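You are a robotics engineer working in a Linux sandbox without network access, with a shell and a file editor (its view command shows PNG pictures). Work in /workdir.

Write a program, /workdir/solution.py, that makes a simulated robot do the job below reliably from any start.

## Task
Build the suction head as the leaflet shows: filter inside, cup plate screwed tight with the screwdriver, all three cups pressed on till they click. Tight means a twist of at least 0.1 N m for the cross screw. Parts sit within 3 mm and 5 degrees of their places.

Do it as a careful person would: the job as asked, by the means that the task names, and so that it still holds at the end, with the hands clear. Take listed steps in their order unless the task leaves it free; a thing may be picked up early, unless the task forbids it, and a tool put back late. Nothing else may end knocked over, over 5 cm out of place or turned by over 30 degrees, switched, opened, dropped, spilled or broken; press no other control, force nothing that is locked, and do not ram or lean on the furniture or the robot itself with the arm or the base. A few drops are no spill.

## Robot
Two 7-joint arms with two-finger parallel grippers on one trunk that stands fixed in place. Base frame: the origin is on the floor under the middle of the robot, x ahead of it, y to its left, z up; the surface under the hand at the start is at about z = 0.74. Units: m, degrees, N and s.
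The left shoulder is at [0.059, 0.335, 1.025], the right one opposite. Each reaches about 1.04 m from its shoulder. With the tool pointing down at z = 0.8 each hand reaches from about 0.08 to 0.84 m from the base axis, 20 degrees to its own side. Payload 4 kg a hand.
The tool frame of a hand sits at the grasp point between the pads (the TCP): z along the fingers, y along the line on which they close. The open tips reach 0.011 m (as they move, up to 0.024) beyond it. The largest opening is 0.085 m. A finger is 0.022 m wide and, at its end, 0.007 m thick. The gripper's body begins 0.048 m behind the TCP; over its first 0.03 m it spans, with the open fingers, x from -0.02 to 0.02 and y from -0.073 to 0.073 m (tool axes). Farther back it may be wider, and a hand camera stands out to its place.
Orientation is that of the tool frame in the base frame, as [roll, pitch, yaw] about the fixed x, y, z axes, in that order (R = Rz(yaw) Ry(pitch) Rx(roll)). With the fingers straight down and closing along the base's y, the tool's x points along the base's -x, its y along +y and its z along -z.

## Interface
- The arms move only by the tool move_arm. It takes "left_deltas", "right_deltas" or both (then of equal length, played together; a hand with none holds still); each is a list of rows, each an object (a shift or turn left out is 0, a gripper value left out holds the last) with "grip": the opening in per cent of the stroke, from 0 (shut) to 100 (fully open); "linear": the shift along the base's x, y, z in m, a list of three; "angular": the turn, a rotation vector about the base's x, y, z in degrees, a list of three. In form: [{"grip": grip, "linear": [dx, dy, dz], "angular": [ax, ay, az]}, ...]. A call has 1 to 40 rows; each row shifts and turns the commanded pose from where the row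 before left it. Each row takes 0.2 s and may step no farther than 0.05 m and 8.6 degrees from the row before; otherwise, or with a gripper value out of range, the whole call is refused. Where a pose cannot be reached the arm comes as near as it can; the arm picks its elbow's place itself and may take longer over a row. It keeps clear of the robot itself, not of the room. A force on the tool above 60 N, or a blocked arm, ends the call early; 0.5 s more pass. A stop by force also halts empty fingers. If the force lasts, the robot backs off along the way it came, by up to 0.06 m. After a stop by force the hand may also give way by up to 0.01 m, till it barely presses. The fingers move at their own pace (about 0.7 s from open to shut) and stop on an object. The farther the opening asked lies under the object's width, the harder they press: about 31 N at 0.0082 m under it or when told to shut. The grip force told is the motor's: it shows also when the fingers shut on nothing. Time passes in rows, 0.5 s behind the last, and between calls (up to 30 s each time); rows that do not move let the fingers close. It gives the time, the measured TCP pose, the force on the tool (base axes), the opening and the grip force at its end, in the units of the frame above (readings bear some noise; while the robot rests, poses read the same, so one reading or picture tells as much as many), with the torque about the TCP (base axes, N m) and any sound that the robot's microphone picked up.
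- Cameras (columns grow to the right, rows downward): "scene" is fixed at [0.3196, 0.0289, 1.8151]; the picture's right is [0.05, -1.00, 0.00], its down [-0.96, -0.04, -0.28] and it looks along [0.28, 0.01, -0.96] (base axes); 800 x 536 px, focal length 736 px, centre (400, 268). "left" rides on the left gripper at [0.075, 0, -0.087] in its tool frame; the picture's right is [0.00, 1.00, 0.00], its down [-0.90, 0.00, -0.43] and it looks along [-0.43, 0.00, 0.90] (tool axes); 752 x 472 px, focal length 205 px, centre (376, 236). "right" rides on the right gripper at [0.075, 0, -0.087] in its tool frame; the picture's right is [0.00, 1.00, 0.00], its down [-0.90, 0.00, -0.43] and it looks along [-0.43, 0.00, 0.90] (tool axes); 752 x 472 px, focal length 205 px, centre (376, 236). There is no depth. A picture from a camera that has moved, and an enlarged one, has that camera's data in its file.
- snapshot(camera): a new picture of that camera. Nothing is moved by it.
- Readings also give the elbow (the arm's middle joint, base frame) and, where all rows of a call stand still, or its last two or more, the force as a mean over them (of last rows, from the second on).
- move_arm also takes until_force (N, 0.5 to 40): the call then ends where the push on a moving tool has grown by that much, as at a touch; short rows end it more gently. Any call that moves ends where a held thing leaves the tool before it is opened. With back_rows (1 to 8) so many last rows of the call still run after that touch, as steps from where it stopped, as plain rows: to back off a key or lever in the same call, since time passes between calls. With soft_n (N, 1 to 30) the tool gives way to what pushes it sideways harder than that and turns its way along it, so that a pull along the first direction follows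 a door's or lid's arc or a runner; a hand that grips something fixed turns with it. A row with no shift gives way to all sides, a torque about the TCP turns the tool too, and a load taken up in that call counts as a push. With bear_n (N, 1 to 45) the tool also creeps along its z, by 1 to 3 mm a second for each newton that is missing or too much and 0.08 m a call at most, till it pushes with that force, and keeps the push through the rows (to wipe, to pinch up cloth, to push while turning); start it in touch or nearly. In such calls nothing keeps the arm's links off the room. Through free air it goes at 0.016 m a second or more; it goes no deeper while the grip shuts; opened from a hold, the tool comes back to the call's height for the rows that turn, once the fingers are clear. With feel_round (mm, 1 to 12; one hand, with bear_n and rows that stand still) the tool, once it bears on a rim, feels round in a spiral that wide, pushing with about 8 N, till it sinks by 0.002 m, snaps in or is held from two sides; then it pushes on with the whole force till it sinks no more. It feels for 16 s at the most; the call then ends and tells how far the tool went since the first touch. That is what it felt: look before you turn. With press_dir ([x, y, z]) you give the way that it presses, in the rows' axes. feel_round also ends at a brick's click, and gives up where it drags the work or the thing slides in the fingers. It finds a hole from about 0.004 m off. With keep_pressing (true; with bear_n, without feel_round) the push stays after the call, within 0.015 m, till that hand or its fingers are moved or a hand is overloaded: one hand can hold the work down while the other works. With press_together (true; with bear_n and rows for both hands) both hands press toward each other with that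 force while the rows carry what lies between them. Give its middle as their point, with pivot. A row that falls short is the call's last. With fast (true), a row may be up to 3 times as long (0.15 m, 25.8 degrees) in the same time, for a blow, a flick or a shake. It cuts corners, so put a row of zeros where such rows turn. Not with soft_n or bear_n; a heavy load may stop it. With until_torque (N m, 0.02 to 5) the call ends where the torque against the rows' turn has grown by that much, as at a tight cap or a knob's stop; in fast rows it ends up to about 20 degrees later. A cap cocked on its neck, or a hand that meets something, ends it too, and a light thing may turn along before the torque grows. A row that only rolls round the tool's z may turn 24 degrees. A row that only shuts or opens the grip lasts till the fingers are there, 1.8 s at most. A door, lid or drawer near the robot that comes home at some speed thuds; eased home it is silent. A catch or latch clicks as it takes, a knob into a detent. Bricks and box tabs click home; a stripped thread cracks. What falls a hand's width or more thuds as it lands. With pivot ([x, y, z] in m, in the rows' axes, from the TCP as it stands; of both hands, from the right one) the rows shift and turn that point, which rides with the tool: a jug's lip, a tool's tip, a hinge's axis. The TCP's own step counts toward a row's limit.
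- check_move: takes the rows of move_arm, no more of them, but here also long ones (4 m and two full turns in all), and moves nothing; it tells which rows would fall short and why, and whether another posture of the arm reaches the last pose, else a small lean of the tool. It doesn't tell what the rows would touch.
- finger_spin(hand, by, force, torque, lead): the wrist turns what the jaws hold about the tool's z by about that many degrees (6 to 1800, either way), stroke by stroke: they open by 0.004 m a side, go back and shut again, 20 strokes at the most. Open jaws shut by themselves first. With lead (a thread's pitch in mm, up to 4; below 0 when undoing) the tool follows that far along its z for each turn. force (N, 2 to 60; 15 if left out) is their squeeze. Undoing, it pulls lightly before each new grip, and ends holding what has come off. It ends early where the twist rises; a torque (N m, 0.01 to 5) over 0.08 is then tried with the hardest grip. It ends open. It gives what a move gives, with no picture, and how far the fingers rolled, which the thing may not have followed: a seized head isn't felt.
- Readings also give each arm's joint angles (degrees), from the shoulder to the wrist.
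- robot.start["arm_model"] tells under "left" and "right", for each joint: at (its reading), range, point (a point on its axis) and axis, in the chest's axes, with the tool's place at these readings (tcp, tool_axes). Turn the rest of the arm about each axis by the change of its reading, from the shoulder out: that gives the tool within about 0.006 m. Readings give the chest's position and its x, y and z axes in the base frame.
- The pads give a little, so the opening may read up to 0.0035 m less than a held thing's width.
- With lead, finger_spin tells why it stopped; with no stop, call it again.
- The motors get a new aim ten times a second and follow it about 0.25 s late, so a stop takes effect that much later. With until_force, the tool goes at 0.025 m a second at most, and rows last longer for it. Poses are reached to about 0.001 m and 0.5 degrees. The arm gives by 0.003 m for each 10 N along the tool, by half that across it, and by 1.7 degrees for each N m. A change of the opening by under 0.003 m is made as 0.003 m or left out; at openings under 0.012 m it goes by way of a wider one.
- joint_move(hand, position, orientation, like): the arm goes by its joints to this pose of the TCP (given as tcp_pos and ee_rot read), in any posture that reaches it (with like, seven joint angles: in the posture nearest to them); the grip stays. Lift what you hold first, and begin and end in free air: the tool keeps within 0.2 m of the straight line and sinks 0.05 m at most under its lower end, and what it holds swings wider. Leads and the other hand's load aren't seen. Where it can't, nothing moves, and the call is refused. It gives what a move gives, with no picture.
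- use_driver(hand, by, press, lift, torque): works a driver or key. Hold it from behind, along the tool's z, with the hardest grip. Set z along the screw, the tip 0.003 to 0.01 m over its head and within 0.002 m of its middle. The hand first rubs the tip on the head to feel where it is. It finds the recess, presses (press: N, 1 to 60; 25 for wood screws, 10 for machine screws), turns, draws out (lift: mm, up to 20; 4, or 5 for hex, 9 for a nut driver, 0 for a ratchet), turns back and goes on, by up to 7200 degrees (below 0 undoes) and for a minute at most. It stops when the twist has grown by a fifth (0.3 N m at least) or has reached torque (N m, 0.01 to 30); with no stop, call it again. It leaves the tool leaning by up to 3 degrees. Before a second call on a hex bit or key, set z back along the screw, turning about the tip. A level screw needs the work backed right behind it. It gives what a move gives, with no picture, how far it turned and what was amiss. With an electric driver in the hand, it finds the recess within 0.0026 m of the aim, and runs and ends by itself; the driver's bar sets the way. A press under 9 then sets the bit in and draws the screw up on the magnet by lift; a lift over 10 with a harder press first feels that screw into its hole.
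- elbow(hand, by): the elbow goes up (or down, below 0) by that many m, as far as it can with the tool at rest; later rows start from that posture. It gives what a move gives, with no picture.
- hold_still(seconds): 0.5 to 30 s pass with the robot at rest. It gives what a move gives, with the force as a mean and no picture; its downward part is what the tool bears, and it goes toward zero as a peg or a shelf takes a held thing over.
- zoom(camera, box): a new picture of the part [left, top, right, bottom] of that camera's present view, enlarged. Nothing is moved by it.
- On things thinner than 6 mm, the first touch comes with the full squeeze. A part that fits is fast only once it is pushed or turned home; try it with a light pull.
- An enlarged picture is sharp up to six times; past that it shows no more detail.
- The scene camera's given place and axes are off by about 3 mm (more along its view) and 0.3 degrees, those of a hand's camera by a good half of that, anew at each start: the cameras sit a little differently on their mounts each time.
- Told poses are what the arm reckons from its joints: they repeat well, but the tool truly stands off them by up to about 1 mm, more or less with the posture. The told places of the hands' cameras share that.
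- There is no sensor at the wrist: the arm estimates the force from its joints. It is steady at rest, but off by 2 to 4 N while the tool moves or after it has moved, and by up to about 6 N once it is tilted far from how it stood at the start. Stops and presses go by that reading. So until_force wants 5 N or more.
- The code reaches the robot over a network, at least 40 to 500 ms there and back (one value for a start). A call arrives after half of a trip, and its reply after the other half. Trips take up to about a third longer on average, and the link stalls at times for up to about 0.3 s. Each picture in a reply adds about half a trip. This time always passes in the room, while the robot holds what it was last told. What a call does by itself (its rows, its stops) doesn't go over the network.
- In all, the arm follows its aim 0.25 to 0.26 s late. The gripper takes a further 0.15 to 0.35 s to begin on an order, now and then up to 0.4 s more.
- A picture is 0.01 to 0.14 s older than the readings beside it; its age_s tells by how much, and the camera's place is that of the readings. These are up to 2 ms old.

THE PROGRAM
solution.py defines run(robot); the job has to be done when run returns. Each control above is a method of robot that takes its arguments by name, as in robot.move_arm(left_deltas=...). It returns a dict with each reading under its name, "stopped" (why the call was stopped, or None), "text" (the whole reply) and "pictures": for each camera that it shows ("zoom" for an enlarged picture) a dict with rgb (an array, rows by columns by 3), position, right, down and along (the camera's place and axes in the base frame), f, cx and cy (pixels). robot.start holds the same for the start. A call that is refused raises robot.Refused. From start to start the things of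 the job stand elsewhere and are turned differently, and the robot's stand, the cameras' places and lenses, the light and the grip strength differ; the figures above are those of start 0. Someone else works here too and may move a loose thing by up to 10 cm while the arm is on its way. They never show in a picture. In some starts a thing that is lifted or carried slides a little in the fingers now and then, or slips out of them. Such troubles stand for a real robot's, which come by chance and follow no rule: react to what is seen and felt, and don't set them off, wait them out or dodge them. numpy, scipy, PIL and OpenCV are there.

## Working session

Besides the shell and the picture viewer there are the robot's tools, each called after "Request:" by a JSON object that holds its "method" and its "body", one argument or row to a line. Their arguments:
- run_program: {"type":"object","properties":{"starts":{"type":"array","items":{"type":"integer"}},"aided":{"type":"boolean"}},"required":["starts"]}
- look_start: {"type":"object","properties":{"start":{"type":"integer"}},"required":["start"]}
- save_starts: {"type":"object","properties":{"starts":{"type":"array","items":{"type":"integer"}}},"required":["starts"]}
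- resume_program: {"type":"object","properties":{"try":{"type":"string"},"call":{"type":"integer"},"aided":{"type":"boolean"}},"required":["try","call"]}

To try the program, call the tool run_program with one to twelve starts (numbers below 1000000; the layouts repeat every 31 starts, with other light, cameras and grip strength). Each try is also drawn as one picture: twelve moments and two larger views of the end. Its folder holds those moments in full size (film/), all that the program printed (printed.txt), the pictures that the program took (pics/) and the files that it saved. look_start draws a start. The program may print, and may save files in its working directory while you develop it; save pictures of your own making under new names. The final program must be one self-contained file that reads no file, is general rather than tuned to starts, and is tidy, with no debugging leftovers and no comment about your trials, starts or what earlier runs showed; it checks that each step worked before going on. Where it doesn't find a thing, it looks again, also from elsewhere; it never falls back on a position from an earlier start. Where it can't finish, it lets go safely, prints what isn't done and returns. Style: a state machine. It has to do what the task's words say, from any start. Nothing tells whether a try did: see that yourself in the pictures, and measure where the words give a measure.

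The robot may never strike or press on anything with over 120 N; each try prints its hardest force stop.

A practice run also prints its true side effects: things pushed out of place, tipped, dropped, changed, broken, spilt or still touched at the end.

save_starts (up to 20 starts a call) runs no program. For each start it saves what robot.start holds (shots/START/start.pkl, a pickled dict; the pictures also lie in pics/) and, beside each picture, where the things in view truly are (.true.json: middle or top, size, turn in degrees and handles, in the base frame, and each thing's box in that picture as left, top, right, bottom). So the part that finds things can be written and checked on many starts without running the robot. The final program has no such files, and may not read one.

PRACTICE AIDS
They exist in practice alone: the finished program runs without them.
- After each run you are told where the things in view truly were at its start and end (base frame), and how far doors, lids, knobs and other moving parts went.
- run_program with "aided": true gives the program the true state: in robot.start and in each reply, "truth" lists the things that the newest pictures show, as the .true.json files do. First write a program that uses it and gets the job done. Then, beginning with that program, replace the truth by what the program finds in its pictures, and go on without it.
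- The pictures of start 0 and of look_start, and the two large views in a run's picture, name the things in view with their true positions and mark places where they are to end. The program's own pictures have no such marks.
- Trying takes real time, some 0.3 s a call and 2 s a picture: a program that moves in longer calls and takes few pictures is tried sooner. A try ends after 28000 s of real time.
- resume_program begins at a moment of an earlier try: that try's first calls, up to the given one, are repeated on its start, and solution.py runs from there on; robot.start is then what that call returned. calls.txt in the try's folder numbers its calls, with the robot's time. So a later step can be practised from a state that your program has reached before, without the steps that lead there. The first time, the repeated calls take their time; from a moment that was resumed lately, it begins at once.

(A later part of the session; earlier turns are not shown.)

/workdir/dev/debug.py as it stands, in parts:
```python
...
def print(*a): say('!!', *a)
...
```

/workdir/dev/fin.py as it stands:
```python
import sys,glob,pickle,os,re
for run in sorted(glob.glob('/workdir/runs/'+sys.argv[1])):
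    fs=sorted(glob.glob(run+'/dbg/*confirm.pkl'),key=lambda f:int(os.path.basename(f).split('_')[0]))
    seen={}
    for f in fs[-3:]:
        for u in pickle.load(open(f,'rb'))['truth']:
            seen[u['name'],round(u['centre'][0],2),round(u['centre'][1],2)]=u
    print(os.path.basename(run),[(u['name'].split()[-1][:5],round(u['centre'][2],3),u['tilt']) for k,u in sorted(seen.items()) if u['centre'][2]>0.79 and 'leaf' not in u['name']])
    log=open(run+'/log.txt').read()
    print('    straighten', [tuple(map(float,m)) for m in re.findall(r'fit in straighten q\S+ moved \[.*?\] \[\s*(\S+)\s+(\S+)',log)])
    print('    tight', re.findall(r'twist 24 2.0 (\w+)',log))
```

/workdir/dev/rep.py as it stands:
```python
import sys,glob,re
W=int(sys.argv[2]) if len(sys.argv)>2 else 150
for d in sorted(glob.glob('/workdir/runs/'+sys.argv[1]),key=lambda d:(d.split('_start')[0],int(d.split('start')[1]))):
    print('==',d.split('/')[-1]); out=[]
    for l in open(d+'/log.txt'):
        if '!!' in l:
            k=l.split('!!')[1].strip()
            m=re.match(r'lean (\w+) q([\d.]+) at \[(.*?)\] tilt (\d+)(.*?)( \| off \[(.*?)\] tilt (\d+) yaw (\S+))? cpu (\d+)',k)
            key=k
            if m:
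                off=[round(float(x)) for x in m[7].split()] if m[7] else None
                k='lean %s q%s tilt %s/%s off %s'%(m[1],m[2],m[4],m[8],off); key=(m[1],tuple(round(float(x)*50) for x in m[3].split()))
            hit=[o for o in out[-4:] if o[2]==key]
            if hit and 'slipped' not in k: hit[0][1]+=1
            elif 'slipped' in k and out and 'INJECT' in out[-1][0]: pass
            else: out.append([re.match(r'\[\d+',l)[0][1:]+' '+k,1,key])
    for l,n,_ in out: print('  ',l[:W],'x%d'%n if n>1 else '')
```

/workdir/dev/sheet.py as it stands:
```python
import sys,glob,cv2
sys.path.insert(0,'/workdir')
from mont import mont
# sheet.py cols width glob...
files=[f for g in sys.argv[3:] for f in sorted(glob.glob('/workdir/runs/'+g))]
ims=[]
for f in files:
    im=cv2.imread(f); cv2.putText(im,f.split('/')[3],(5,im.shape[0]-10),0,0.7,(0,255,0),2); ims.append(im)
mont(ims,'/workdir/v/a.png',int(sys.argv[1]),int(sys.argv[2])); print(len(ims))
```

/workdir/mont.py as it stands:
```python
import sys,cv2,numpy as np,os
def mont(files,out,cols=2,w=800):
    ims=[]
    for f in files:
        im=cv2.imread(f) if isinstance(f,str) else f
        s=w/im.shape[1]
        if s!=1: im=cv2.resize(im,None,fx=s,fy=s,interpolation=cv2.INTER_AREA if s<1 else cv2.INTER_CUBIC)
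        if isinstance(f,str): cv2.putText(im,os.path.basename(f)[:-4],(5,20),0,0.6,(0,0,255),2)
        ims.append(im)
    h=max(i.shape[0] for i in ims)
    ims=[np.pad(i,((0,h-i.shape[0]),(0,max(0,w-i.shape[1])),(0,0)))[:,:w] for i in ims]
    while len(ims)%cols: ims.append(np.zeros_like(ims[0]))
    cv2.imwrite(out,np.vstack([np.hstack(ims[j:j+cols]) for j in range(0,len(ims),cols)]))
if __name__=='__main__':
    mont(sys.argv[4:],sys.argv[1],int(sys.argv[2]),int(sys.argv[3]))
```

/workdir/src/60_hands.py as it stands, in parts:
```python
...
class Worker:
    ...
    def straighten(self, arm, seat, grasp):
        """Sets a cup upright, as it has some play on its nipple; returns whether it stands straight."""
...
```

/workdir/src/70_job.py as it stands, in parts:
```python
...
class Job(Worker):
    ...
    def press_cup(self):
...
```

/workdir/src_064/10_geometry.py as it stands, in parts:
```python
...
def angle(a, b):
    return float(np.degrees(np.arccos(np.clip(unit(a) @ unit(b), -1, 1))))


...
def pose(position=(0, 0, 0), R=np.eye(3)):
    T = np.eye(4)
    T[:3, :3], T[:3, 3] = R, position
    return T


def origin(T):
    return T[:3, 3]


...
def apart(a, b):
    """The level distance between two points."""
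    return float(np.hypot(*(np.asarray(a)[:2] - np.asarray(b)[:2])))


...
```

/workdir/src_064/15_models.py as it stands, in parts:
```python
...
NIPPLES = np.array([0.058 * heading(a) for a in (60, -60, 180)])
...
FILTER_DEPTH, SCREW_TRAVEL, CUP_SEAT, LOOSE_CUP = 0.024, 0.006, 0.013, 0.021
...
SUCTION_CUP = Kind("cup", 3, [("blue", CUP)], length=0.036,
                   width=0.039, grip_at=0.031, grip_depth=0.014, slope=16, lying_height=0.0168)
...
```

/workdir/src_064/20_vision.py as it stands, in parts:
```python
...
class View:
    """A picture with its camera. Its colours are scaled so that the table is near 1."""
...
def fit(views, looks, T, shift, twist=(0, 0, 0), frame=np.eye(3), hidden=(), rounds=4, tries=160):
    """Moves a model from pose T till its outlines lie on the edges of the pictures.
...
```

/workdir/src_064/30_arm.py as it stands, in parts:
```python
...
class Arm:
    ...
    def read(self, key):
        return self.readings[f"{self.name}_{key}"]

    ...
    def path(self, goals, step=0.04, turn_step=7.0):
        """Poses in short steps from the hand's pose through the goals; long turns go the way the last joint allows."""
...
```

View /workdir/v/a.png

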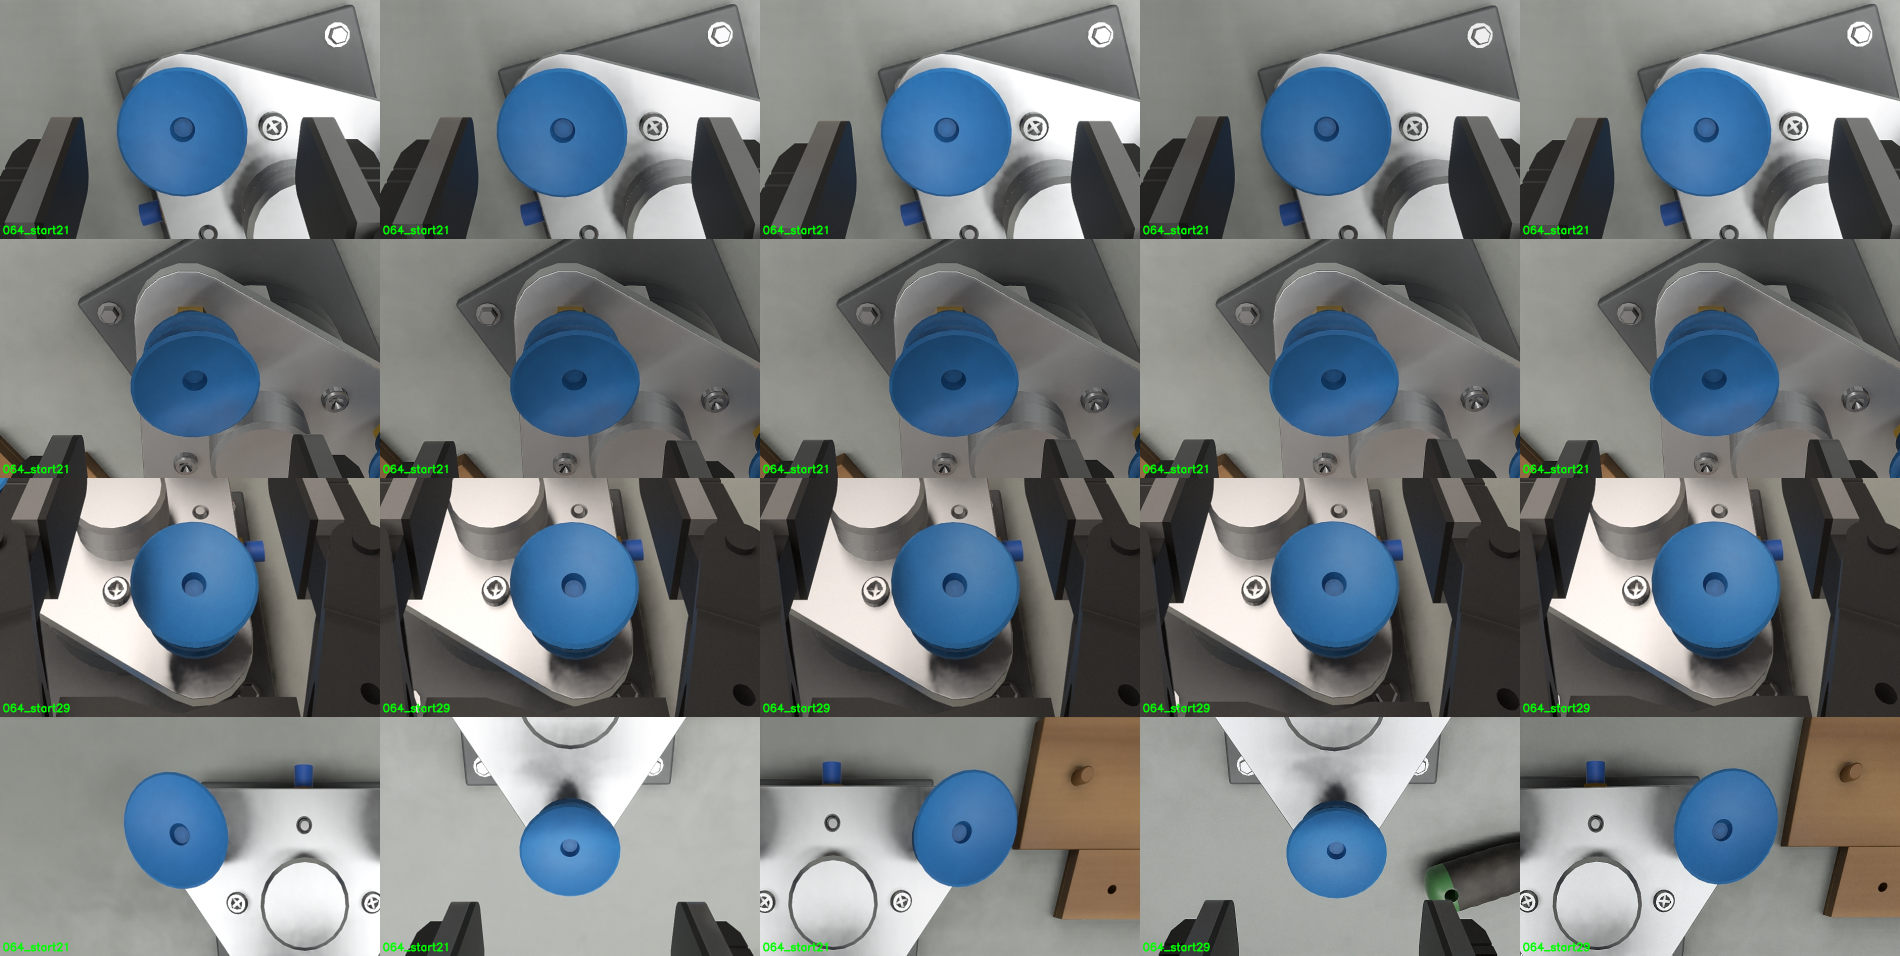

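Request:
{"method": "run_program", "body": {
  "starts": [21,29,25,26],
  "aided": true
}}

```text
start 21: the program ran to its end; ended at 1858 s after 877 calls; force stops 0; side effects: none; picture: runs/067_start21/film.png
truly, at the start (base frame, m): air filter middle [0.686, 0.218, 0.759], turned 96.0 degrees; cup plate middle [0.566, 0.358, 0.755], turned 101.0 degrees; cross screw middle [0.618, 0.213, 0.744], turned -117.0 degrees; cross screw middle [0.535, 0.059, 0.744], turned -102.0 degrees; suction cup middle [0.801, 0.058, 0.758], turned 125.0 degrees; suction cup middle [0.668, 0.014, 0.758], turned -122.0 degrees; suction cup middle [0.756, -0.155, 0.758], turned -16.0 degrees; cross screwdriver middle [0.429, -0.081, 0.755], turned -63.0 degrees
truly, at the end (base frame, m): air filter middle [0.65, 0.09, 0.81], turned -172.0 degrees; cup plate middle [0.635, 0.09, 0.83], turned -90.0 degrees; cross screw middle [0.65, 0.125, 0.818], turned 129.0 degrees; cross screw middle [0.65, 0.055, 0.818], turned -92.0 degrees; suction cup middle [0.68, 0.14, 0.846], turned 45.0 degrees; suction cup middle [0.592, 0.091, 0.846], turned -80.0 degrees; suction cup middle [0.679, 0.04, 0.846], turned -21.0 degrees

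start 29: the program ran to its end; ended at 1637 s after 802 calls; force stops 0; side effects: none; picture: runs/067_start29/film.png
truly, at the start (base frame, m): air filter middle [0.743, 0.259, 0.759], turned -129.0 degrees; cup plate middle [0.516, 0.25, 0.755], turned 119.0 degrees; cross screw middle [0.792, 0.303, 0.744], turned -22.0 degrees; cross screw middle [0.791, 0.023, 0.744], turned 75.0 degrees; suction cup middle [0.618, 0.102, 0.758], turned -135.0 degrees; suction cup middle [0.811, 0.104, 0.758], turned 90.0 degrees; suction cup middle [0.718, -0.158, 0.758], turned 105.0 degrees; cross screwdriver middle [0.544, 0.03, 0.755], turned -71.0 degrees
truly, at the end (base frame, m): air filter middle [0.65, 0.19, 0.81], turned -38.0 degrees; cup plate middle [0.635, 0.19, 0.83], turned -90.0 degrees; cross screw middle [0.65, 0.225, 0.818], turned 92.0 degrees; cross screw middle [0.65, 0.155, 0.818], turned -114.0 degrees; suction cup middle [0.679, 0.24, 0.846], turned -36.0 degrees; suction cup middle [0.679, 0.14, 0.846], turned 15.0 degrees; suction cup middle [0.592, 0.191, 0.846], turned 58.0 degrees; short divider middle [0.515, -0.885, 0.769], turned -90.0 degrees

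start 25: the program ran to its end; ended at 1885 s after 918 calls; force stops 0; side effects: none; picture: runs/067_start25/film.png
truly, at the start (base frame, m): air filter middle [0.709, 0.221, 0.759], turned 21.0 degrees; cup plate middle [0.484, 0.46, 0.755], turned 155.0 degrees; cross screw middle [0.785, -0.163, 0.744], turned 78.0 degrees; cross screw middle [0.531, 0.065, 0.744], turned 107.0 degrees; suction cup middle [0.606, -0.127, 0.758], turned 47.0 degrees; suction cup middle [0.728, -0.04, 0.758], turned -56.0 degrees; suction cup middle [0.687, 0.139, 0.758], turned -71.0 degrees; cross screwdriver middle [0.502, -0.083, 0.755], turned -82.0 degrees
truly, at the end (base frame, m): air filter middle [0.6, 0.19, 0.81], turned 141.0 degrees; cup plate middle [0.585, 0.19, 0.83], turned -90.0 degrees; cross screw middle [0.6, 0.155, 0.818], turned -125.0 degrees; cross screw middle [0.6, 0.225, 0.818], turned 118.0 degrees; suction cup middle [0.542, 0.19, 0.846], turned -24.0 degrees; suction cup middle [0.629, 0.14, 0.846], turned -51.0 degrees; suction cup middle [0.629, 0.24, 0.846], turned -112.0 degrees; short divider middle [0.515, -0.885, 0.769], turned -90.0 degrees

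start 26: the program ran to its end; ended at 1954 s after 959 calls; force stops 0; side effects: none; picture: runs/067_start26/film.png
truly, at the start (base frame, m): air filter middle [0.597, 0.034, 0.759], turned 38.0 degrees; cup plate middle [0.648, 0.413, 0.755], turned -63.0 degrees; cross screw middle [0.722, 0.089, 0.744], turned -31.0 degrees; cross screw middle [0.793, -0.078, 0.744], turned 8.0 degrees; suction cup middle [0.686, 0.082, 0.758], turned 65.0 degrees; suction cup middle [0.524, 0.06, 0.758], turned -21.0 degrees; suction cup middle [0.722, -0.209, 0.758], turned 117.0 degrees; cross screwdriver middle [0.526, -0.112, 0.755], turned -74.0 degrees
truly, at the end (base frame, m): air filter middle [0.601, 0.141, 0.81], turned 173.0 degrees; cup plate middle [0.585, 0.14, 0.83], turned -90.0 degrees; cross screw middle [0.6, 0.175, 0.818], turned 88.0 degrees; cross screw middle [0.6, 0.105, 0.818], turned -115.0 degrees; suction cup middle [0.629, 0.089, 0.847], turned 100.0 degrees; suction cup middle [0.629, 0.19, 0.846], turned 52.0 degrees; suction cup middle [0.543, 0.14, 0.846], turned 143.0 degrees
```

```bash
cd /workdir; python3 dev/rep.py '067*' 200; python3 dev/fin.py '067*'; grep -h -E "grasp cup|put down|see\(hand\) cup|closed" runs/067_start25/log.txt runs/067_start26/log.txt | cut -c1-170 | head -70
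```

```text
== 067_start21
   877 The suction head is built. 
== 067_start25
   918 The suction head is built. 
== 067_start26
   959 The suction head is built. 
== 067_start29
   802 The suction head is built. 
067_start21 [('filte', 0.81, 0), ('screw', 0.818, 0), ('screw', 0.818, 0), ('plate', 0.83, 0), ('cup', 0.846, 1), ('cup', 0.846, 0), ('cup', 0.846, 2)]
    straighten [(-0.3, 1.7), (-0.7, 1.1), (0.3, 3.5), (-0.4, 1.5)]
    tight ['True', 'True']
067_start25 [('filte', 0.81, 0), ('screw', 0.818, 0), ('screw', 0.818, 0), ('plate', 0.83, 0), ('cup', 0.846, 0), ('cup', 0.846, 2), ('cup', 0.846, 1)]
    straighten [(-0.9, 0.5), (-2.5, 1.0), (-1.5, 1.1), (-0.6, 0.4)]
    tight ['True', 'True']
067_start26 [('filte', 0.81, 0), ('screw', 0.818, 0), ('screw', 0.818, 0), ('plate', 0.83, 0), ('cup', 0.846, 2), ('cup', 0.847, 2), ('cup', 0.846, 2)]
    straighten [(0.7, 2.3), (-0.2, -0.6), (-1.5, 1.1), (2.0, 4.5), (1.2, 3.3), (0.4, 3.0), (0.4, 1.8)]
    tight ['True', 'True']
067_start29 [('filte', 0.81, 0), ('screw', 0.818, 0), ('screw', 0.818, 0), ('plate', 0.83, 0), ('cup', 0.846, 3), ('cup', 0.846, 1), ('cup', 0.846, 1)]
    straighten [(-2.2, -0.5), (-1.6, 1.4), (-0.3, 1.0)]
    tight ['True', 'True']
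[88 112s]   closed 0.0317 off [ 0.2 -0.4 -0.1] q [-1.6, 65.5, -31.4, 50.7, 30.0, 70.3, 96.4]
[117 172s]   see(hand) cup q0.62 at [0.687  0.1385 0.758 ] tilt 180 | off [-0.  -0.5 -0. ] tilt 180 yaw -71.0
[117 172s]  grasp cup left [0.687  0.1385 0.7651] yaw 150 lean 0@-180 open 0.055 cost 33.5
[130 195s]   closed 0.0259 off [0.3 0.6 1.9] q [9.1, 64.7, -20.8, 53.1, 20.9, 65.1, 2.6]
[139 218s]  put down [0.4309 0.1202 0.8182] yaw 30 lean 0@-60
[162 257s]   closed 0.0416 off [-0.  -0.5 -0.1] q [-39.5, 46.1, -36.6, 107.4, 41.3, 40.8, 68.5]
[210 334s]   closed 0.0104 off [-0.   0.5  0.3] q [6.7, 58.8, -45.2, 85.4, 47.1, 56.1, 62.5]
[254 416s]   closed 0.0104 off [-1.  -0.6  1.9] q [20.6, 71.9, -12.2, 41.7, 45.2, 65.1, 87.7]
[264 443s]  put down [0.3407 0.0398 0.8169] yaw -30 lean 29@150
[297 487s]   closed 0.0104 off [-0.   0.2  0.9] q [22.2, 49.4, -33.9, 100.6, 29.2, 49.5, -40.1]
[340 562s]   closed 0.0061 off [ 0.2 -0.1  0.6] q [27.3, 45.2, 0.1, 94.5, 0.1, 40.4, 70.0]
[694 1491s]  put down [ 0.5058 -0.0998  0.8159] yaw -83 lean 0@7
[704 1508s]   see(hand) cup q0.70 at [ 0.6065 -0.127   0.758 ] tilt 0 | off [0.5 0.  0. ] tilt 0 yaw 47.0
[704 1508s]  grasp cup right [ 0.6065 -0.1284  0.779 ] yaw -90 lean 10@-90 open 0.055 cost -1.3
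[717 1530s]   closed 0.0264 off [ 0.7 -0.3  2.2] q [15.4, 51.0, 1.1, 79.4, -14.5, 47.9, 85.0]
[757 1600s]   see(hand) cup q0.70 at [ 0.7283 -0.04    0.758 ] tilt 0 | off [ 0.3 -0.   0. ] tilt 0 yaw -56.0
[757 1600s]  grasp cup right [ 0.7276 -0.0412  0.779 ] yaw -120 lean 10@-120 open 0.055 cost -0.6
[770 1622s]   closed 0.0259 off [ 0.2 -0.6  0.3] q [23.2, 67.2, 8.8, 42.1, -16.2, 64.0, 45.9]
[824 1712s]   see(hand) cup q0.64 at [0.4317 0.1189 0.758 ] tilt 180 | off [ 0.7 -1.1  0. ] tilt 180 yaw 174.0
[824 1712s]  grasp cup right [0.4337 0.1154 0.7659] yaw -60 lean 30@-60 open 0.055 cost 15.0
[837 1735s]   closed 0.0272 off [ 0.5 -0.3  0.1] q [28.4, 55.1, -10.5, 84.3, -32.2, 43.4, 109.9]
[846 1757s]  put down [0.3452 0.0412 0.8195] yaw -165 lean 48@15
[854 1770s]   see(hand) cup q0.59 at [0.3475 0.0471 0.7568] tilt 75 | off [0.5 0.1 0.8] tilt 76 yaw 123.0
[854 1770s]  grasp cup left [0.3366 0.0447 0.7681] yaw -168 lean 10@12 open 0.055 cost -1.8
[867 1792s]   closed 0.0256 off [ 0.  -0.1  0.5] q [41.0, 40.3, 2.0, 109.8, -15.2, 37.4, -38.7]
[87 110s]   closed 0.0316 off [-0.2  0.7  0.2] q [15.1, 58.9, -30.5, 66.6, 30.0, 61.5, 42.7]
[116 170s]   see(hand) cup q0.51 at [0.6845 0.0812 0.758 ] tilt 180 | off [-1.5 -0.8  0. ] tilt 180 yaw 65.0
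[116 170s]  grasp cup left [0.6833 0.0819 0.7659] yaw 150 lean 10@150 open 0.055 cost 32.8
[129 192s]   closed 0.0252 off [ 0.6 -0.5  3.4] q [8.9, 61.4, -27.2, 64.7, 29.4, 50.2, -8.8]
[139 217s]  put down [0.4009 0.0411 0.8188] yaw 29 lean 10@30
[162 256s]   closed 0.0422 off [ 0.4 -0.6  0.7] q [-28.8, 65.1, -47.7, 67.5, 47.2, 66.3, 70.4]
[211 347s]   closed 0.0112 off [0.2 0.8 0.5] q [11.6, 65.0, -25.1, 55.3, 30.7, 55.5, -28.4]
[221 374s]  put down [0.4328 0.1556 0.8159] yaw -122 lean 9@-90
[240 407s]   closed 0.0105 off [ 0.2 -0.2  0.2] q [3.7, 44.3, -33.2, 112.6, 41.2, 35.3, 39.6]
[284 486s]   closed 0.0105 off [0.3 0.1 2. ] q [8.4, 71.2, -14.7, 39.5, -0.9, 56.3, 49.0]
[294 514s]  put down [0.409  0.155  0.8174] yaw -30 lean 20@-30
[319 553s]   closed 0.0105 off [-0.   0.3  0.1] q [68.1, 57.9, 29.4, 71.8, -29.4, 57.7, -64.6]
[364 632s]   closed 0.0065 off [-0.2 -0.5 -0. ] q [-1.2, 54.8, -42.5, 91.5, 44.7, 51.7, 47.7]
[713 1544s]  put down [ 0.5304 -0.128   0.8179] yaw -75 lean 1@-86
[722 1560s]   see(hand) cup q0.70 at [0.523  0.0598 0.758 ] tilt 0 | off [-1.  -0.2  0. ] tilt 0 yaw -21.0
[722 1560s]  grasp cup left [0.523  0.0598 0.7791] yaw 75 lean 0@-180 open 0.055 cost -3.0
[735 1580s]   closed 0.0275 off [ 0.3 -0.   1.4] q [8.8, 54.7, -38.8, 85.4, 38.8, 53.9, 45.8]
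[785 1659s]   see(hand) cup q0.65 at [ 0.7223 -0.2084  0.758 ] tilt 0 | off [0.3 0.6 0. ] tilt 0 yaw 117.0
[785 1659s]  grasp cup right [ 0.7223 -0.2084  0.7791] yaw -90 lean 0@-180 open 0.055 cost -2.8
[797 1680s]   closed 0.0275 off [0.6 0.1 1.4] q [-2.2, 70.1, -41.0, 45.8, 39.8, 73.9, 63.1]
[838 1755s]   see(hand) cup q0.48 at [ 0.4263 -0.0206  0.758 ] tilt 180 | off [0.3 0.4 0. ] tilt 180 yaw -63.0
[838 1755s]  grasp cup right [ 0.4263 -0.0178  0.7662] yaw -90 lean 20@90 open 0.055 cost 15.1
[850 1778s]   closed 0.0279 off [0.3 0.8 0.1] q [29.8, 59.2, -36.4, 81.3, 44.6, 72.6, 10.5]
[859 1798s]  put down [0.3767 0.1168 0.8186] yaw -30 lean 58@-30
[868 1812s]   see(hand) cup q0.68 at [0.3812 0.1193 0.7568] tilt 75 | off [0.2 0.3 0.8] tilt 77 yaw 107.0
[868 1812s]  grasp cup right [0.3705 0.1259 0.7682] yaw -31 lean 0@-180 open 0.055 cost -3.0
[881 1834s]   closed 0.0275 off [ 0.3 -0.1  1.2] q [28.9, 63.5, -54.3, 81.9, 54.6, 62.9, 55.4]
```

```bash
cd /workdir; cat runs/064_start21/pics/974_zoom.json; cat > dev/tilt.py <<'E'
exec(open('/workdir/dev/lib.py').read())
def load(f):
    d=json.load(open(f+'.json')); rgb=cv2.imread(f+'.png')[...,::-1]
    pic=dict(rgb=rgb,**{k:d[k] for k in d})
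    return View(pic,[140,140,135])
E
python3 dev/sheet.py 4 470 064_start21/pics/{851,955}_zoom.png 064_start29/pics/{1107,1029}_zoom.png 064_start21/pics/{870,974}_zoom.png 064_start29/pics/{1126,1048}_zoom.png; grep -n -E "fit in (bring|straighten)|load cup|set_in" runs/067_start26/log.txt runs/067_start21/log.txt | grep -A12 "load cup" | cut -c1-200 | tail -50
```

```text
{"position": [0.6681, 0.002, 1.0221], "right": [-0.9626, 0.2709, -0.0012], "down": [0.2693, 0.9569, 0.1091], "along": [0.0306, 0.1047, -0.994], "f": 1026.8, "cx": 361.2, "cy": 124.9, "age_s": 0.022}8
runs/067_start26/log.txt:183:[741 1593s]   load cup q0.61 at [0.6281 0.1884 0.8757] tilt 2 | off [-1.9 -0.6 -0.3] tilt 1 yaw 55.0 moved [-0.5  0.3  2. ] [-0.4 -1.3 -0.3] open 0.0275
runs/067_start26/log.txt:184:[741 1593s]   fit in bring q0.62 moved [-0.9 -0.1  0. ] [0. 0. 0.] to [0.6278 0.1891 0.828 ]
runs/067_start26/log.txt:185:[741 1593s]  set_in [0.6282 0.1892 0.8692] yaw 151 lean 2@158 q [2.0, 47.2, -24.8, 66.4, 18.9, 70.4, 2.5]
runs/067_start26/log.txt:189:[760 1620s]   fit in straighten q0.70 moved [0.3 0.1 1.1] [ 0.7  2.3 -0. ] to [0.6281 0.1892 0.8291]
runs/067_start26/log.txt:190:[773 1639s]   fit in straighten q0.68 moved [ 0.3 -0.   0.8] [-0.2 -0.6  0. ] to [0.6281 0.189  0.8288]
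runs/067_start26/log.txt:196:[804 1698s]   load cup q0.68 at [0.5419 0.1389 0.8766] tilt 1 | off [-0.1 -0.1  0.6] tilt 1 yaw 140.0 moved [0.  0.4 1. ] [-0.3 -1.4 -0.7] open 0.0275
runs/067_start26/log.txt:197:[804 1698s]   fit in bring q0.59 moved [1.1 0.2 0. ] [0. 0. 0.] to [0.5426 0.1396 0.828 ]
runs/067_start26/log.txt:198:[804 1698s]  set_in [0.5423 0.1393 0.8679] yaw -69 lean 1@-66 q [33.2, 63.8, -43.9, 36.8, 38.4, 88.0, 53.9]
runs/067_start26/log.txt:202:[823 1726s]   fit in straighten q0.72 moved [-0.1  0.3  0.9] [-1.5  1.1  0. ] to [0.5425 0.1399 0.8289]
runs/067_start26/log.txt:214:[888 1851s]   load cup q0.69 at [0.6278 0.0914 0.8759] tilt 2 | off [-0.2  1.4 -2.1] tilt 2 yaw 95.0 moved [-1.6  0.1  2.4] [ 0.6  2.1 -0.3] open 0.0391
runs/067_start26/log.txt:215:[888 1851s]   fit in bring q0.00 moved [0. 0. 0.] [0. 0. 0.] to [0.6282 0.0887 0.828 ]
runs/067_start26/log.txt:216:[888 1851s]  set_in [0.6305 0.0795 0.8635] yaw -76 lean 73@-76 q [-10.0, 96.7, -91.4, 51.2, 20.9, 63.7, 86.3]
runs/067_start26/log.txt:220:[910 1881s]   fit in straighten q0.80 moved [ 0.1 -0.  -0.1] [2.  4.5 0. ] to [0.6283 0.0887 0.8279]
runs/067_start26/log.txt:221:[923 1900s]   fit in straighten q0.80 moved [ 0. -0. -0.] [1.2 3.3 0. ] to [0.6283 0.0887 0.828 ]
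runs/067_start26/log.txt:222:[936 1919s]   fit in straighten q0.80 moved [ 0. -0. -0.] [0.4 3.  0. ] to [0.6283 0.0887 0.828 ]
runs/067_start26/log.txt:223:[949 1938s]   fit in straighten q0.80 moved [ 0. -0. -0.] [ 0.4  1.8 -0. ] to [0.6283 0.0887 0.828 ]
runs/067_start21/log.txt:22:[84 123s]   fit in bring q0.80 moved [-0.1 -0.4  0. ] [0. 0. 0.] to [0.65   0.0898 0.791 ]
runs/067_start21/log.txt:23:[84 123s]  set_in [0.6508 0.09   0.8426] yaw -180 lean 0@-45 q [16.6, 53.4, -13.9, 52.9, 11.6, 74.6, -27.6]
runs/067_start21/log.txt:52:[234 420s]  set_in [0.65   0.0904 0.8486] yaw -117 lean 2@80 q [27.2, 52.4, 13.3, 54.4, -10.9, 74.0, -79.1]
runs/067_start21/log.txt:64:[284 508s]   fit in bring q0.74 moved [0.5 1.1 0. ] [0. 0. 0.] to [0.6507 0.1263 0.817 ]
runs/067_start21/log.txt:65:[284 508s]  set_in [0.6467 0.1421 0.8447] yaw 103 lean 78@104 q [-45.7, 92.8, -73.2, 87.6, -1.7, 32.1, 102.4]
runs/067_start21/log.txt:74:[329 591s]   fit in bring q0.71 moved [ 0.1 -1.1  0. ] [0. 0. 0.] to [0.65   0.0541 0.817 ]
--
runs/067_start21/log.txt:179:[732 1613s]   load cup q0.61 at [0.5903 0.0906 0.8764] tilt 2 | off [-0.7  0.6  0.4] tilt 1 yaw -81.0 moved [ 0.1 -1.6  1.5] [ 0.3 -2.2  0.9] open 0.0275
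runs/067_start21/log.txt:180:[732 1613s]   fit in bring q0.59 moved [-0.8  0.5  0. ] [0. 0. 0.] to [0.5912 0.0909 0.828 ]
runs/067_start21/log.txt:181:[732 1613s]  set_in [0.5921 0.0895 0.8691] yaw -134 lean 3@-142 q [30.4, 62.3, -31.1, 35.0, 27.4, 86.5, -3.1]
runs/067_start21/log.txt:185:[751 1642s]   fit in straighten q0.72 moved [ 0.2 -0.   1. ] [-0.3  1.7  0. ] to [0.5914 0.0908 0.829 ]
runs/067_start21/log.txt:191:[784 1702s]   load cup q0.65 at [0.6803 0.0426 0.8783] tilt 1 | off [0.3 0.6 2.3] tilt 2 yaw -20.0 moved [ 2.  -1.1 -0.6] [ 0.6  0.  -0.1] open 0.0264
runs/067_start21/log.txt:192:[784 1702s]   fit in bring q0.58 moved [-1.1  0.2  0. ] [0. 0. 0.] to [0.6778 0.04   0.828 ]
runs/067_start21/log.txt:193:[784 1702s]  set_in [0.6748 0.0382 0.8668] yaw -166 lean 10@-169 q [26.3, 59.3, -20.1, 40.0, 21.8, 73.3, -25.9]
runs/067_start21/log.txt:197:[803 1731s]   fit in straighten q0.66 moved [0.2 0.  0.9] [-0.7  1.1 -0. ] to [0.6779 0.0401 0.8289]
runs/067_start21/log.txt:204:[837 1797s]   load cup q0.81 at [0.6789 0.1388 0.8785] tilt 2 | off [-0.1 -0.2  1.5] tilt 1 yaw 47.0 moved [ 0.9  0.2 -0.1] [0.1 1.6 0.9] open 0.0391
runs/067_start21/log.txt:205:[837 1797s]   fit in bring q0.00 moved [0. 0. 0.] [0. 0. 0.] to [0.6792 0.1403 0.828 ]
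runs/067_start21/log.txt:206:[837 1797s]  set_in [0.6802 0.1433 0.8659] yaw 75 lean 18@74 q [-9.0, 64.7, -55.6, 46.8, 28.7, 81.1, 79.9]
runs/067_start21/log.txt:210:[856 1825s]   fit in straighten q0.78 moved [0.  0.1 1.2] [0.3 3.5 0. ] to [0.6793 0.1404 0.8292]
runs/067_start21/log.txt:211:[869 1845s]   fit in straighten q0.79 moved [0.2 0.2 1.4] [-0.4  1.5  0. ] to [0.6794 0.1405 0.8294]
```

View /workdir/v/a.png

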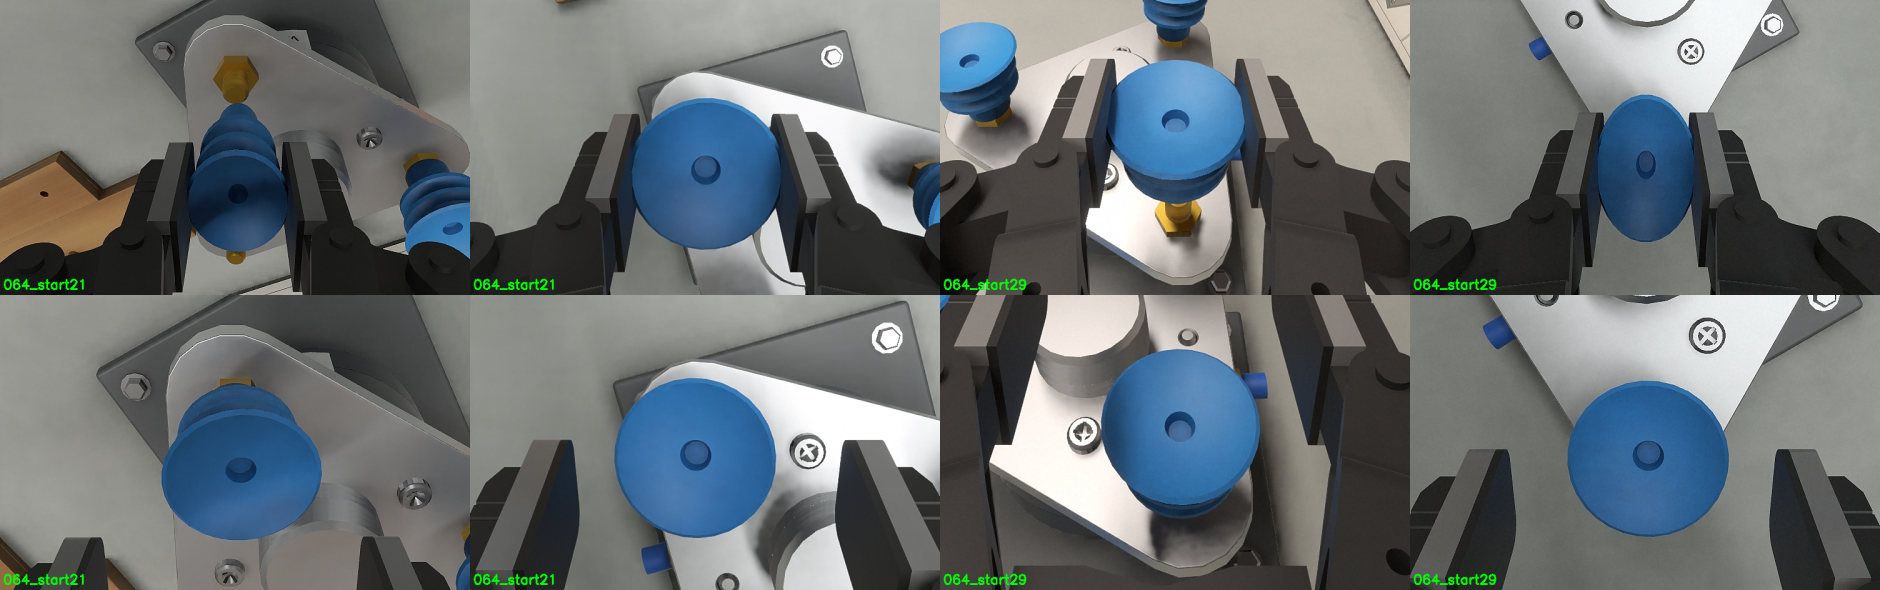

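```bash
cd /workdir; ls runs/*/dbg/*straighten.pkl | wc -l; ls -d runs/0[5-6]*/dbg | tr '\n' ' '; cat >> dev/tilt.py <<'E'
def view_of(d):
    v=View.__new__(View); v.__dict__.update(d['view']); v.rgb=v.rgb.astype(np.float32); v.shades={}; return v
def cases():
    for f in sorted(glob.glob('/workdir/runs/*/dbg/*straighten.pkl')):
        d=pickle.load(open(f,'rb')); seat=d['extra'][0]
        tr=[u for u in d['truth'] if u['name']=='suction cup' and apart(u['centre'],origin(seat))<0.006]
        log=open(os.path.dirname(f)+'/../log.txt').read()
        st=sorted(glob.glob(os.path.dirname(f)+'/../states/*press_cup.pkl'))
        if not tr or not st: continue
        H=pickle.load(open(st[0],'rb'))['job']['bench'][1]['housing']
        yield f,view_of(d),seat,H,tr[0]
E
cat > /tmp/t3.py <<'E'
exec(open('/workdir/dev/tilt.py').read())
out=[]
for f,v,seat,H,u in cases():
    seen,q=fit([v],SUCTION_CUP.looks,seat,(0.0003,0.0003,0.0005),(4,4,0),rounds=5)
    nominal=min((H@pose(n+CUP_SEAT*Z) for n in NIPPLES),key=lambda T:apart(origin(T),origin(seat)))
    out.append((u['tilt'],angle(seen[:3,2],Z)))
    print(f.split('/')[3],f.split('/')[-1][:3],'true',u['tilt'],'meas %.1f q%.2f'%(out[-1][1],q),'goal-nominal',((origin(seat)-origin(nominal))*1000).round(1)[:2],'sight %.0f'%angle(origin(seat)-v.position,-Z))
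o=np.array(out); print(len(o),np.std(o[:,0]-o[:,1]),np.abs(o[:,0]-o[:,1]).max())
E
export OMP_NUM_THREADS=1 OPENBLAS_NUM_THREADS=1; python3 /tmp/t3.py
```

```text
74
runs/050_start104/dbg runs/050_start108/dbg runs/050_start139/dbg runs/051_start100/dbg runs/051_start101/dbg runs/051_start102/dbg runs/051_start103/dbg runs/051_start135/dbg runs/051_start170/dbg runs/051_start93/dbg runs/051_start94/dbg runs/051_start95/dbg runs/051_start96/dbg runs/051_start97/dbg runs/051_start99/dbg runs/052_start105/dbg runs/052_start106/dbg runs/052_start107/dbg runs/052_start109/dbg runs/052_start111/dbg runs/052_start112/dbg runs/052_start113/dbg runs/052_start137/dbg runs/052_start138/dbg runs/052_start141/dbg runs/052_start144/dbg runs/052_start190/dbg runs/053_start106/dbg runs/054_start106/dbg runs/055_start106/dbg runs/056_start106/dbg runs/057_start106/dbg runs/058_start106/dbg runs/059_start106/dbg runs/060_start106/dbg runs/061_start106/dbg runs/062_start124/dbg runs/062_start125/dbg runs/062_start126/dbg runs/062_start127/dbg runs/062_start128/dbg runs/062_start129/dbg runs/062_start132/dbg runs/062_start133/dbg runs/062_start134/dbg runs/062_start136/dbg runs/062_start168/dbg runs/062_start199/dbg runs/063_start106/dbg runs/067_start21/dbg runs/067_start25/dbg runs/067_start26/dbg runs/067_start29/dbg 053_start106 116 true 2 meas 2.0 q0.69 goal-nominal [-0.2 -0.2] sight 23
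053_start106 121 true 1 meas 0.9 q0.72 goal-nominal [-0.  -0.1] sight 22
053_start106 127 true 4 meas 3.2 q0.72 goal-nominal [-0.4 -1.3] sight 16
053_start106 128 true 3 meas 2.4 q0.70 goal-nominal [-0.4 -1.3] sight 16
053_start106 129 true 1 meas 0.7 q0.72 goal-nominal [-0.4 -1.3] sight 16
062_start124 143 true 3 meas 2.6 q0.67 goal-nominal [-0.9  0.4] sight 22
062_start124 144 true 1 meas 1.1 q0.67 goal-nominal [-0.9  0.4] sight 21
062_start124 149 true 1 meas 1.5 q0.72 goal-nominal [-0.6  0.6] sight 21
062_start124 155 true 3 meas 2.2 q0.68 goal-nominal [-0.8 -0.8] sight 22
062_start125 151 true 1 meas 1.2 q0.67 goal-nominal [0.8 0.3] sight 22
062_start125 158 true 3 meas 2.6 q0.70 goal-nominal [0.3 0.3] sight 21
062_start125 159 true 2 meas 1.3 q0.70 goal-nominal [0.3 0.3] sight 21
062_start125 165 true 4 meas 3.4 q0.77 goal-nominal [0.2 0.6] sight 17
062_start125 166 true 2 meas 2.6 q0.77 goal-nominal [0.2 0.6] sight 17
062_start125 167 true 2 meas 1.9 q0.76 goal-nominal [0.2 0.6] sight 17
062_start126 156 true 2 meas 2.5 q0.71 goal-nominal [-0.2 -2.4] sight 22
062_start126 157 true 1 meas 0.9 q0.74 goal-nominal [-0.2 -2.4] sight 22
062_start126 170 true 0 meas 0.6 q0.70 goal-nominal [-0.2  0.3] sight 22
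062_start126 176 true 1 meas 0.1 q0.78 goal-nominal [0. 0.] sight 12
062_start127 135 true 1 meas 1.4 q0.71 goal-nominal [-0.4  0.4] sight 21
062_start127 140 true 1 meas 0.7 q0.69 goal-nominal [-1.  -0.6] sight 20
062_start127 155 true 1 meas 0.2 q0.71 goal-nominal [-0.7  0.2] sight 21
062_start128 155 true 0 meas 0.5 q0.69 goal-nominal [-0.6  0.1] sight 21
062_start128 160 true 1 meas 1.0 q0.70 goal-nominal [ 0.1 -0.2] sight 21
062_start128 166 true 1 meas 0.2 q0.66 goal-nominal [ 1.7 -0.2] sight 15
062_start129 126 true 1 meas 2.0 q0.69 goal-nominal [-2.2  1. ] sight 16
062_start129 153 true 1 meas 1.1 q0.70 goal-nominal [-0.6  0.8] sight 21
062_start129 159 true 1 meas 2.4 q0.68 goal-nominal [0. 0.] sight 11
062_start129 160 true 1 meas 2.1 q0.66 goal-nominal [0. 0.] sight 12
062_start132 143 true 1 meas 0.2 q0.67 goal-nominal [ 0.5 -1.9] sight 21
062_start132 148 true 1 meas 2.1 q0.69 goal-nominal [-0.3 -1.4] sight 21
062_start132 154 true 1 meas 0.3 q0.78 goal-nominal [0.6 0.3] sight 16
062_start133 136 true 3 meas 2.1 q0.68 goal-nominal [-0.8  1.7] sight 21
062_start133 141 true 2 meas 1.7 q0.69 goal-nominal [-1.   1.8] sight 21
062_start133 147 true 0 meas 0.1 q0.69 goal-nominal [-1.3  1.5] sight 17
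062_start134 154 true 2 meas 2.1 q0.70 goal-nominal [-0.2 -1. ] sight 23
062_start134 165 true 1 meas 1.3 q0.69 goal-nominal [-1.4  0.4] sight 22
062_start134 171 true 6 meas 4.8 q0.65 goal-nominal [-0.5  0.7] sight 16
062_start134 172 true 5 meas 3.0 q0.66 goal-nominal [-0.5  0.7] sight 16
062_start134 173 true 3 meas 2.1 q0.67 goal-nominal [-0.5  0.7] sight 16
062_start136 120 true 1 meas 0.2 q0.71 goal-nominal [-0.4 -0.4] sight 22
062_start136 125 true 1 meas 2.0 q0.75 goal-nominal [-0.4 -0.2] sight 21
062_start136 131 true 0 meas 0.4 q0.76 goal-nominal [-1.2  1.6] sight 16
062_start168 183 true 4 meas 3.9 q0.67 goal-nominal [-0.6 -0.3] sight 16
062_start168 184 true 4 meas 2.9 q0.67 goal-nominal [-0.6 -0.3] sight 16
062_start168 185 true 2 meas 1.7 q0.68 goal-nominal [-0.6 -0.3] sight 17
062_start168 200 true 2 meas 1.7 q0.72 goal-nominal [-0.2  0.8] sight 21
062_start168 208 true 3 meas 2.9 q0.79 goal-nominal [0.3 1. ] sight 16
062_start168 209 true 2 meas 2.6 q0.80 goal-nominal [0.3 1. ] sight 15
062_start168 210 true 1 meas 1.5 q0.78 goal-nominal [0.3 1. ] sight 16
062_start199 169 true 1 meas 1.2 q0.65 goal-nominal [-0.9  0.4] sight 21
062_start199 174 true 3 meas 2.8 q0.68 goal-nominal [-0.1  0.1] sight 21
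062_start199 175 true 2 meas 1.6 q0.68 goal-nominal [-0.1  0.1] sight 21
062_start199 181 true 2 meas 2.7 q0.77 goal-nominal [-0.8 -1.9] sight 17
062_start199 182 true 1 meas 0.4 q0.73 goal-nominal [-0.8 -1.9] sight 17
067_start21 090 true 1 meas 1.7 q0.72 goal-nominal [-0.8  0.5] sight 21
067_start21 095 true 0 meas 1.3 q0.66 goal-nominal [-1.1  0.2] sight 16
067_start21 101 true 4 meas 3.5 q0.78 goal-nominal [0. 0.] sight 11
067_start21 102 true 2 meas 1.5 q0.79 goal-nominal [0. 0.] sight 11
067_start25 102 true 1 meas 1.0 q0.73 goal-nominal [1.3 0.1] sight 16
067_start25 107 true 3 meas 2.7 q0.74 goal-nominal [1.  0.6] sight 16
067_start25 108 true 2 meas 1.9 q0.74 goal-nominal [1.  0.6] sight 16
067_start25 116 true 1 meas 0.7 q0.57 goal-nominal [0.2 0.1] sight 86
067_start26 096 true 2 meas 2.4 q0.70 goal-nominal [-0.9 -0.1] sight 22
067_start26 097 true 2 meas 0.6 q0.68 goal-nominal [-0.9 -0.1] sight 22
067_start26 102 true 2 meas 1.8 q0.72 goal-nominal [1.1 0.2] sight 22
067_start26 110 true 5 meas 4.9 q0.80 goal-nominal [0. 0.] sight 22
067_start26 111 true 3 meas 3.5 q0.80 goal-nominal [0. 0.] sight 22
067_start26 112 true 2 meas 3.0 q0.80 goal-nominal [0. 0.] sight 21
067_start26 113 true 2 meas 1.9 q0.80 goal-nominal [0. 0.] sight 21
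067_start29 088 true 1 meas 2.3 q0.79 goal-nominal [0. 0.] sight 17
067_start29 093 true 3 meas 2.1 q0.74 goal-nominal [0.1 0.9] sight 16
067_start29 099 true 1 meas 1.1 q0.80 goal-nominal [0. 0.] sight 11
73 0.6755323899116491 1.9633962836217358
```

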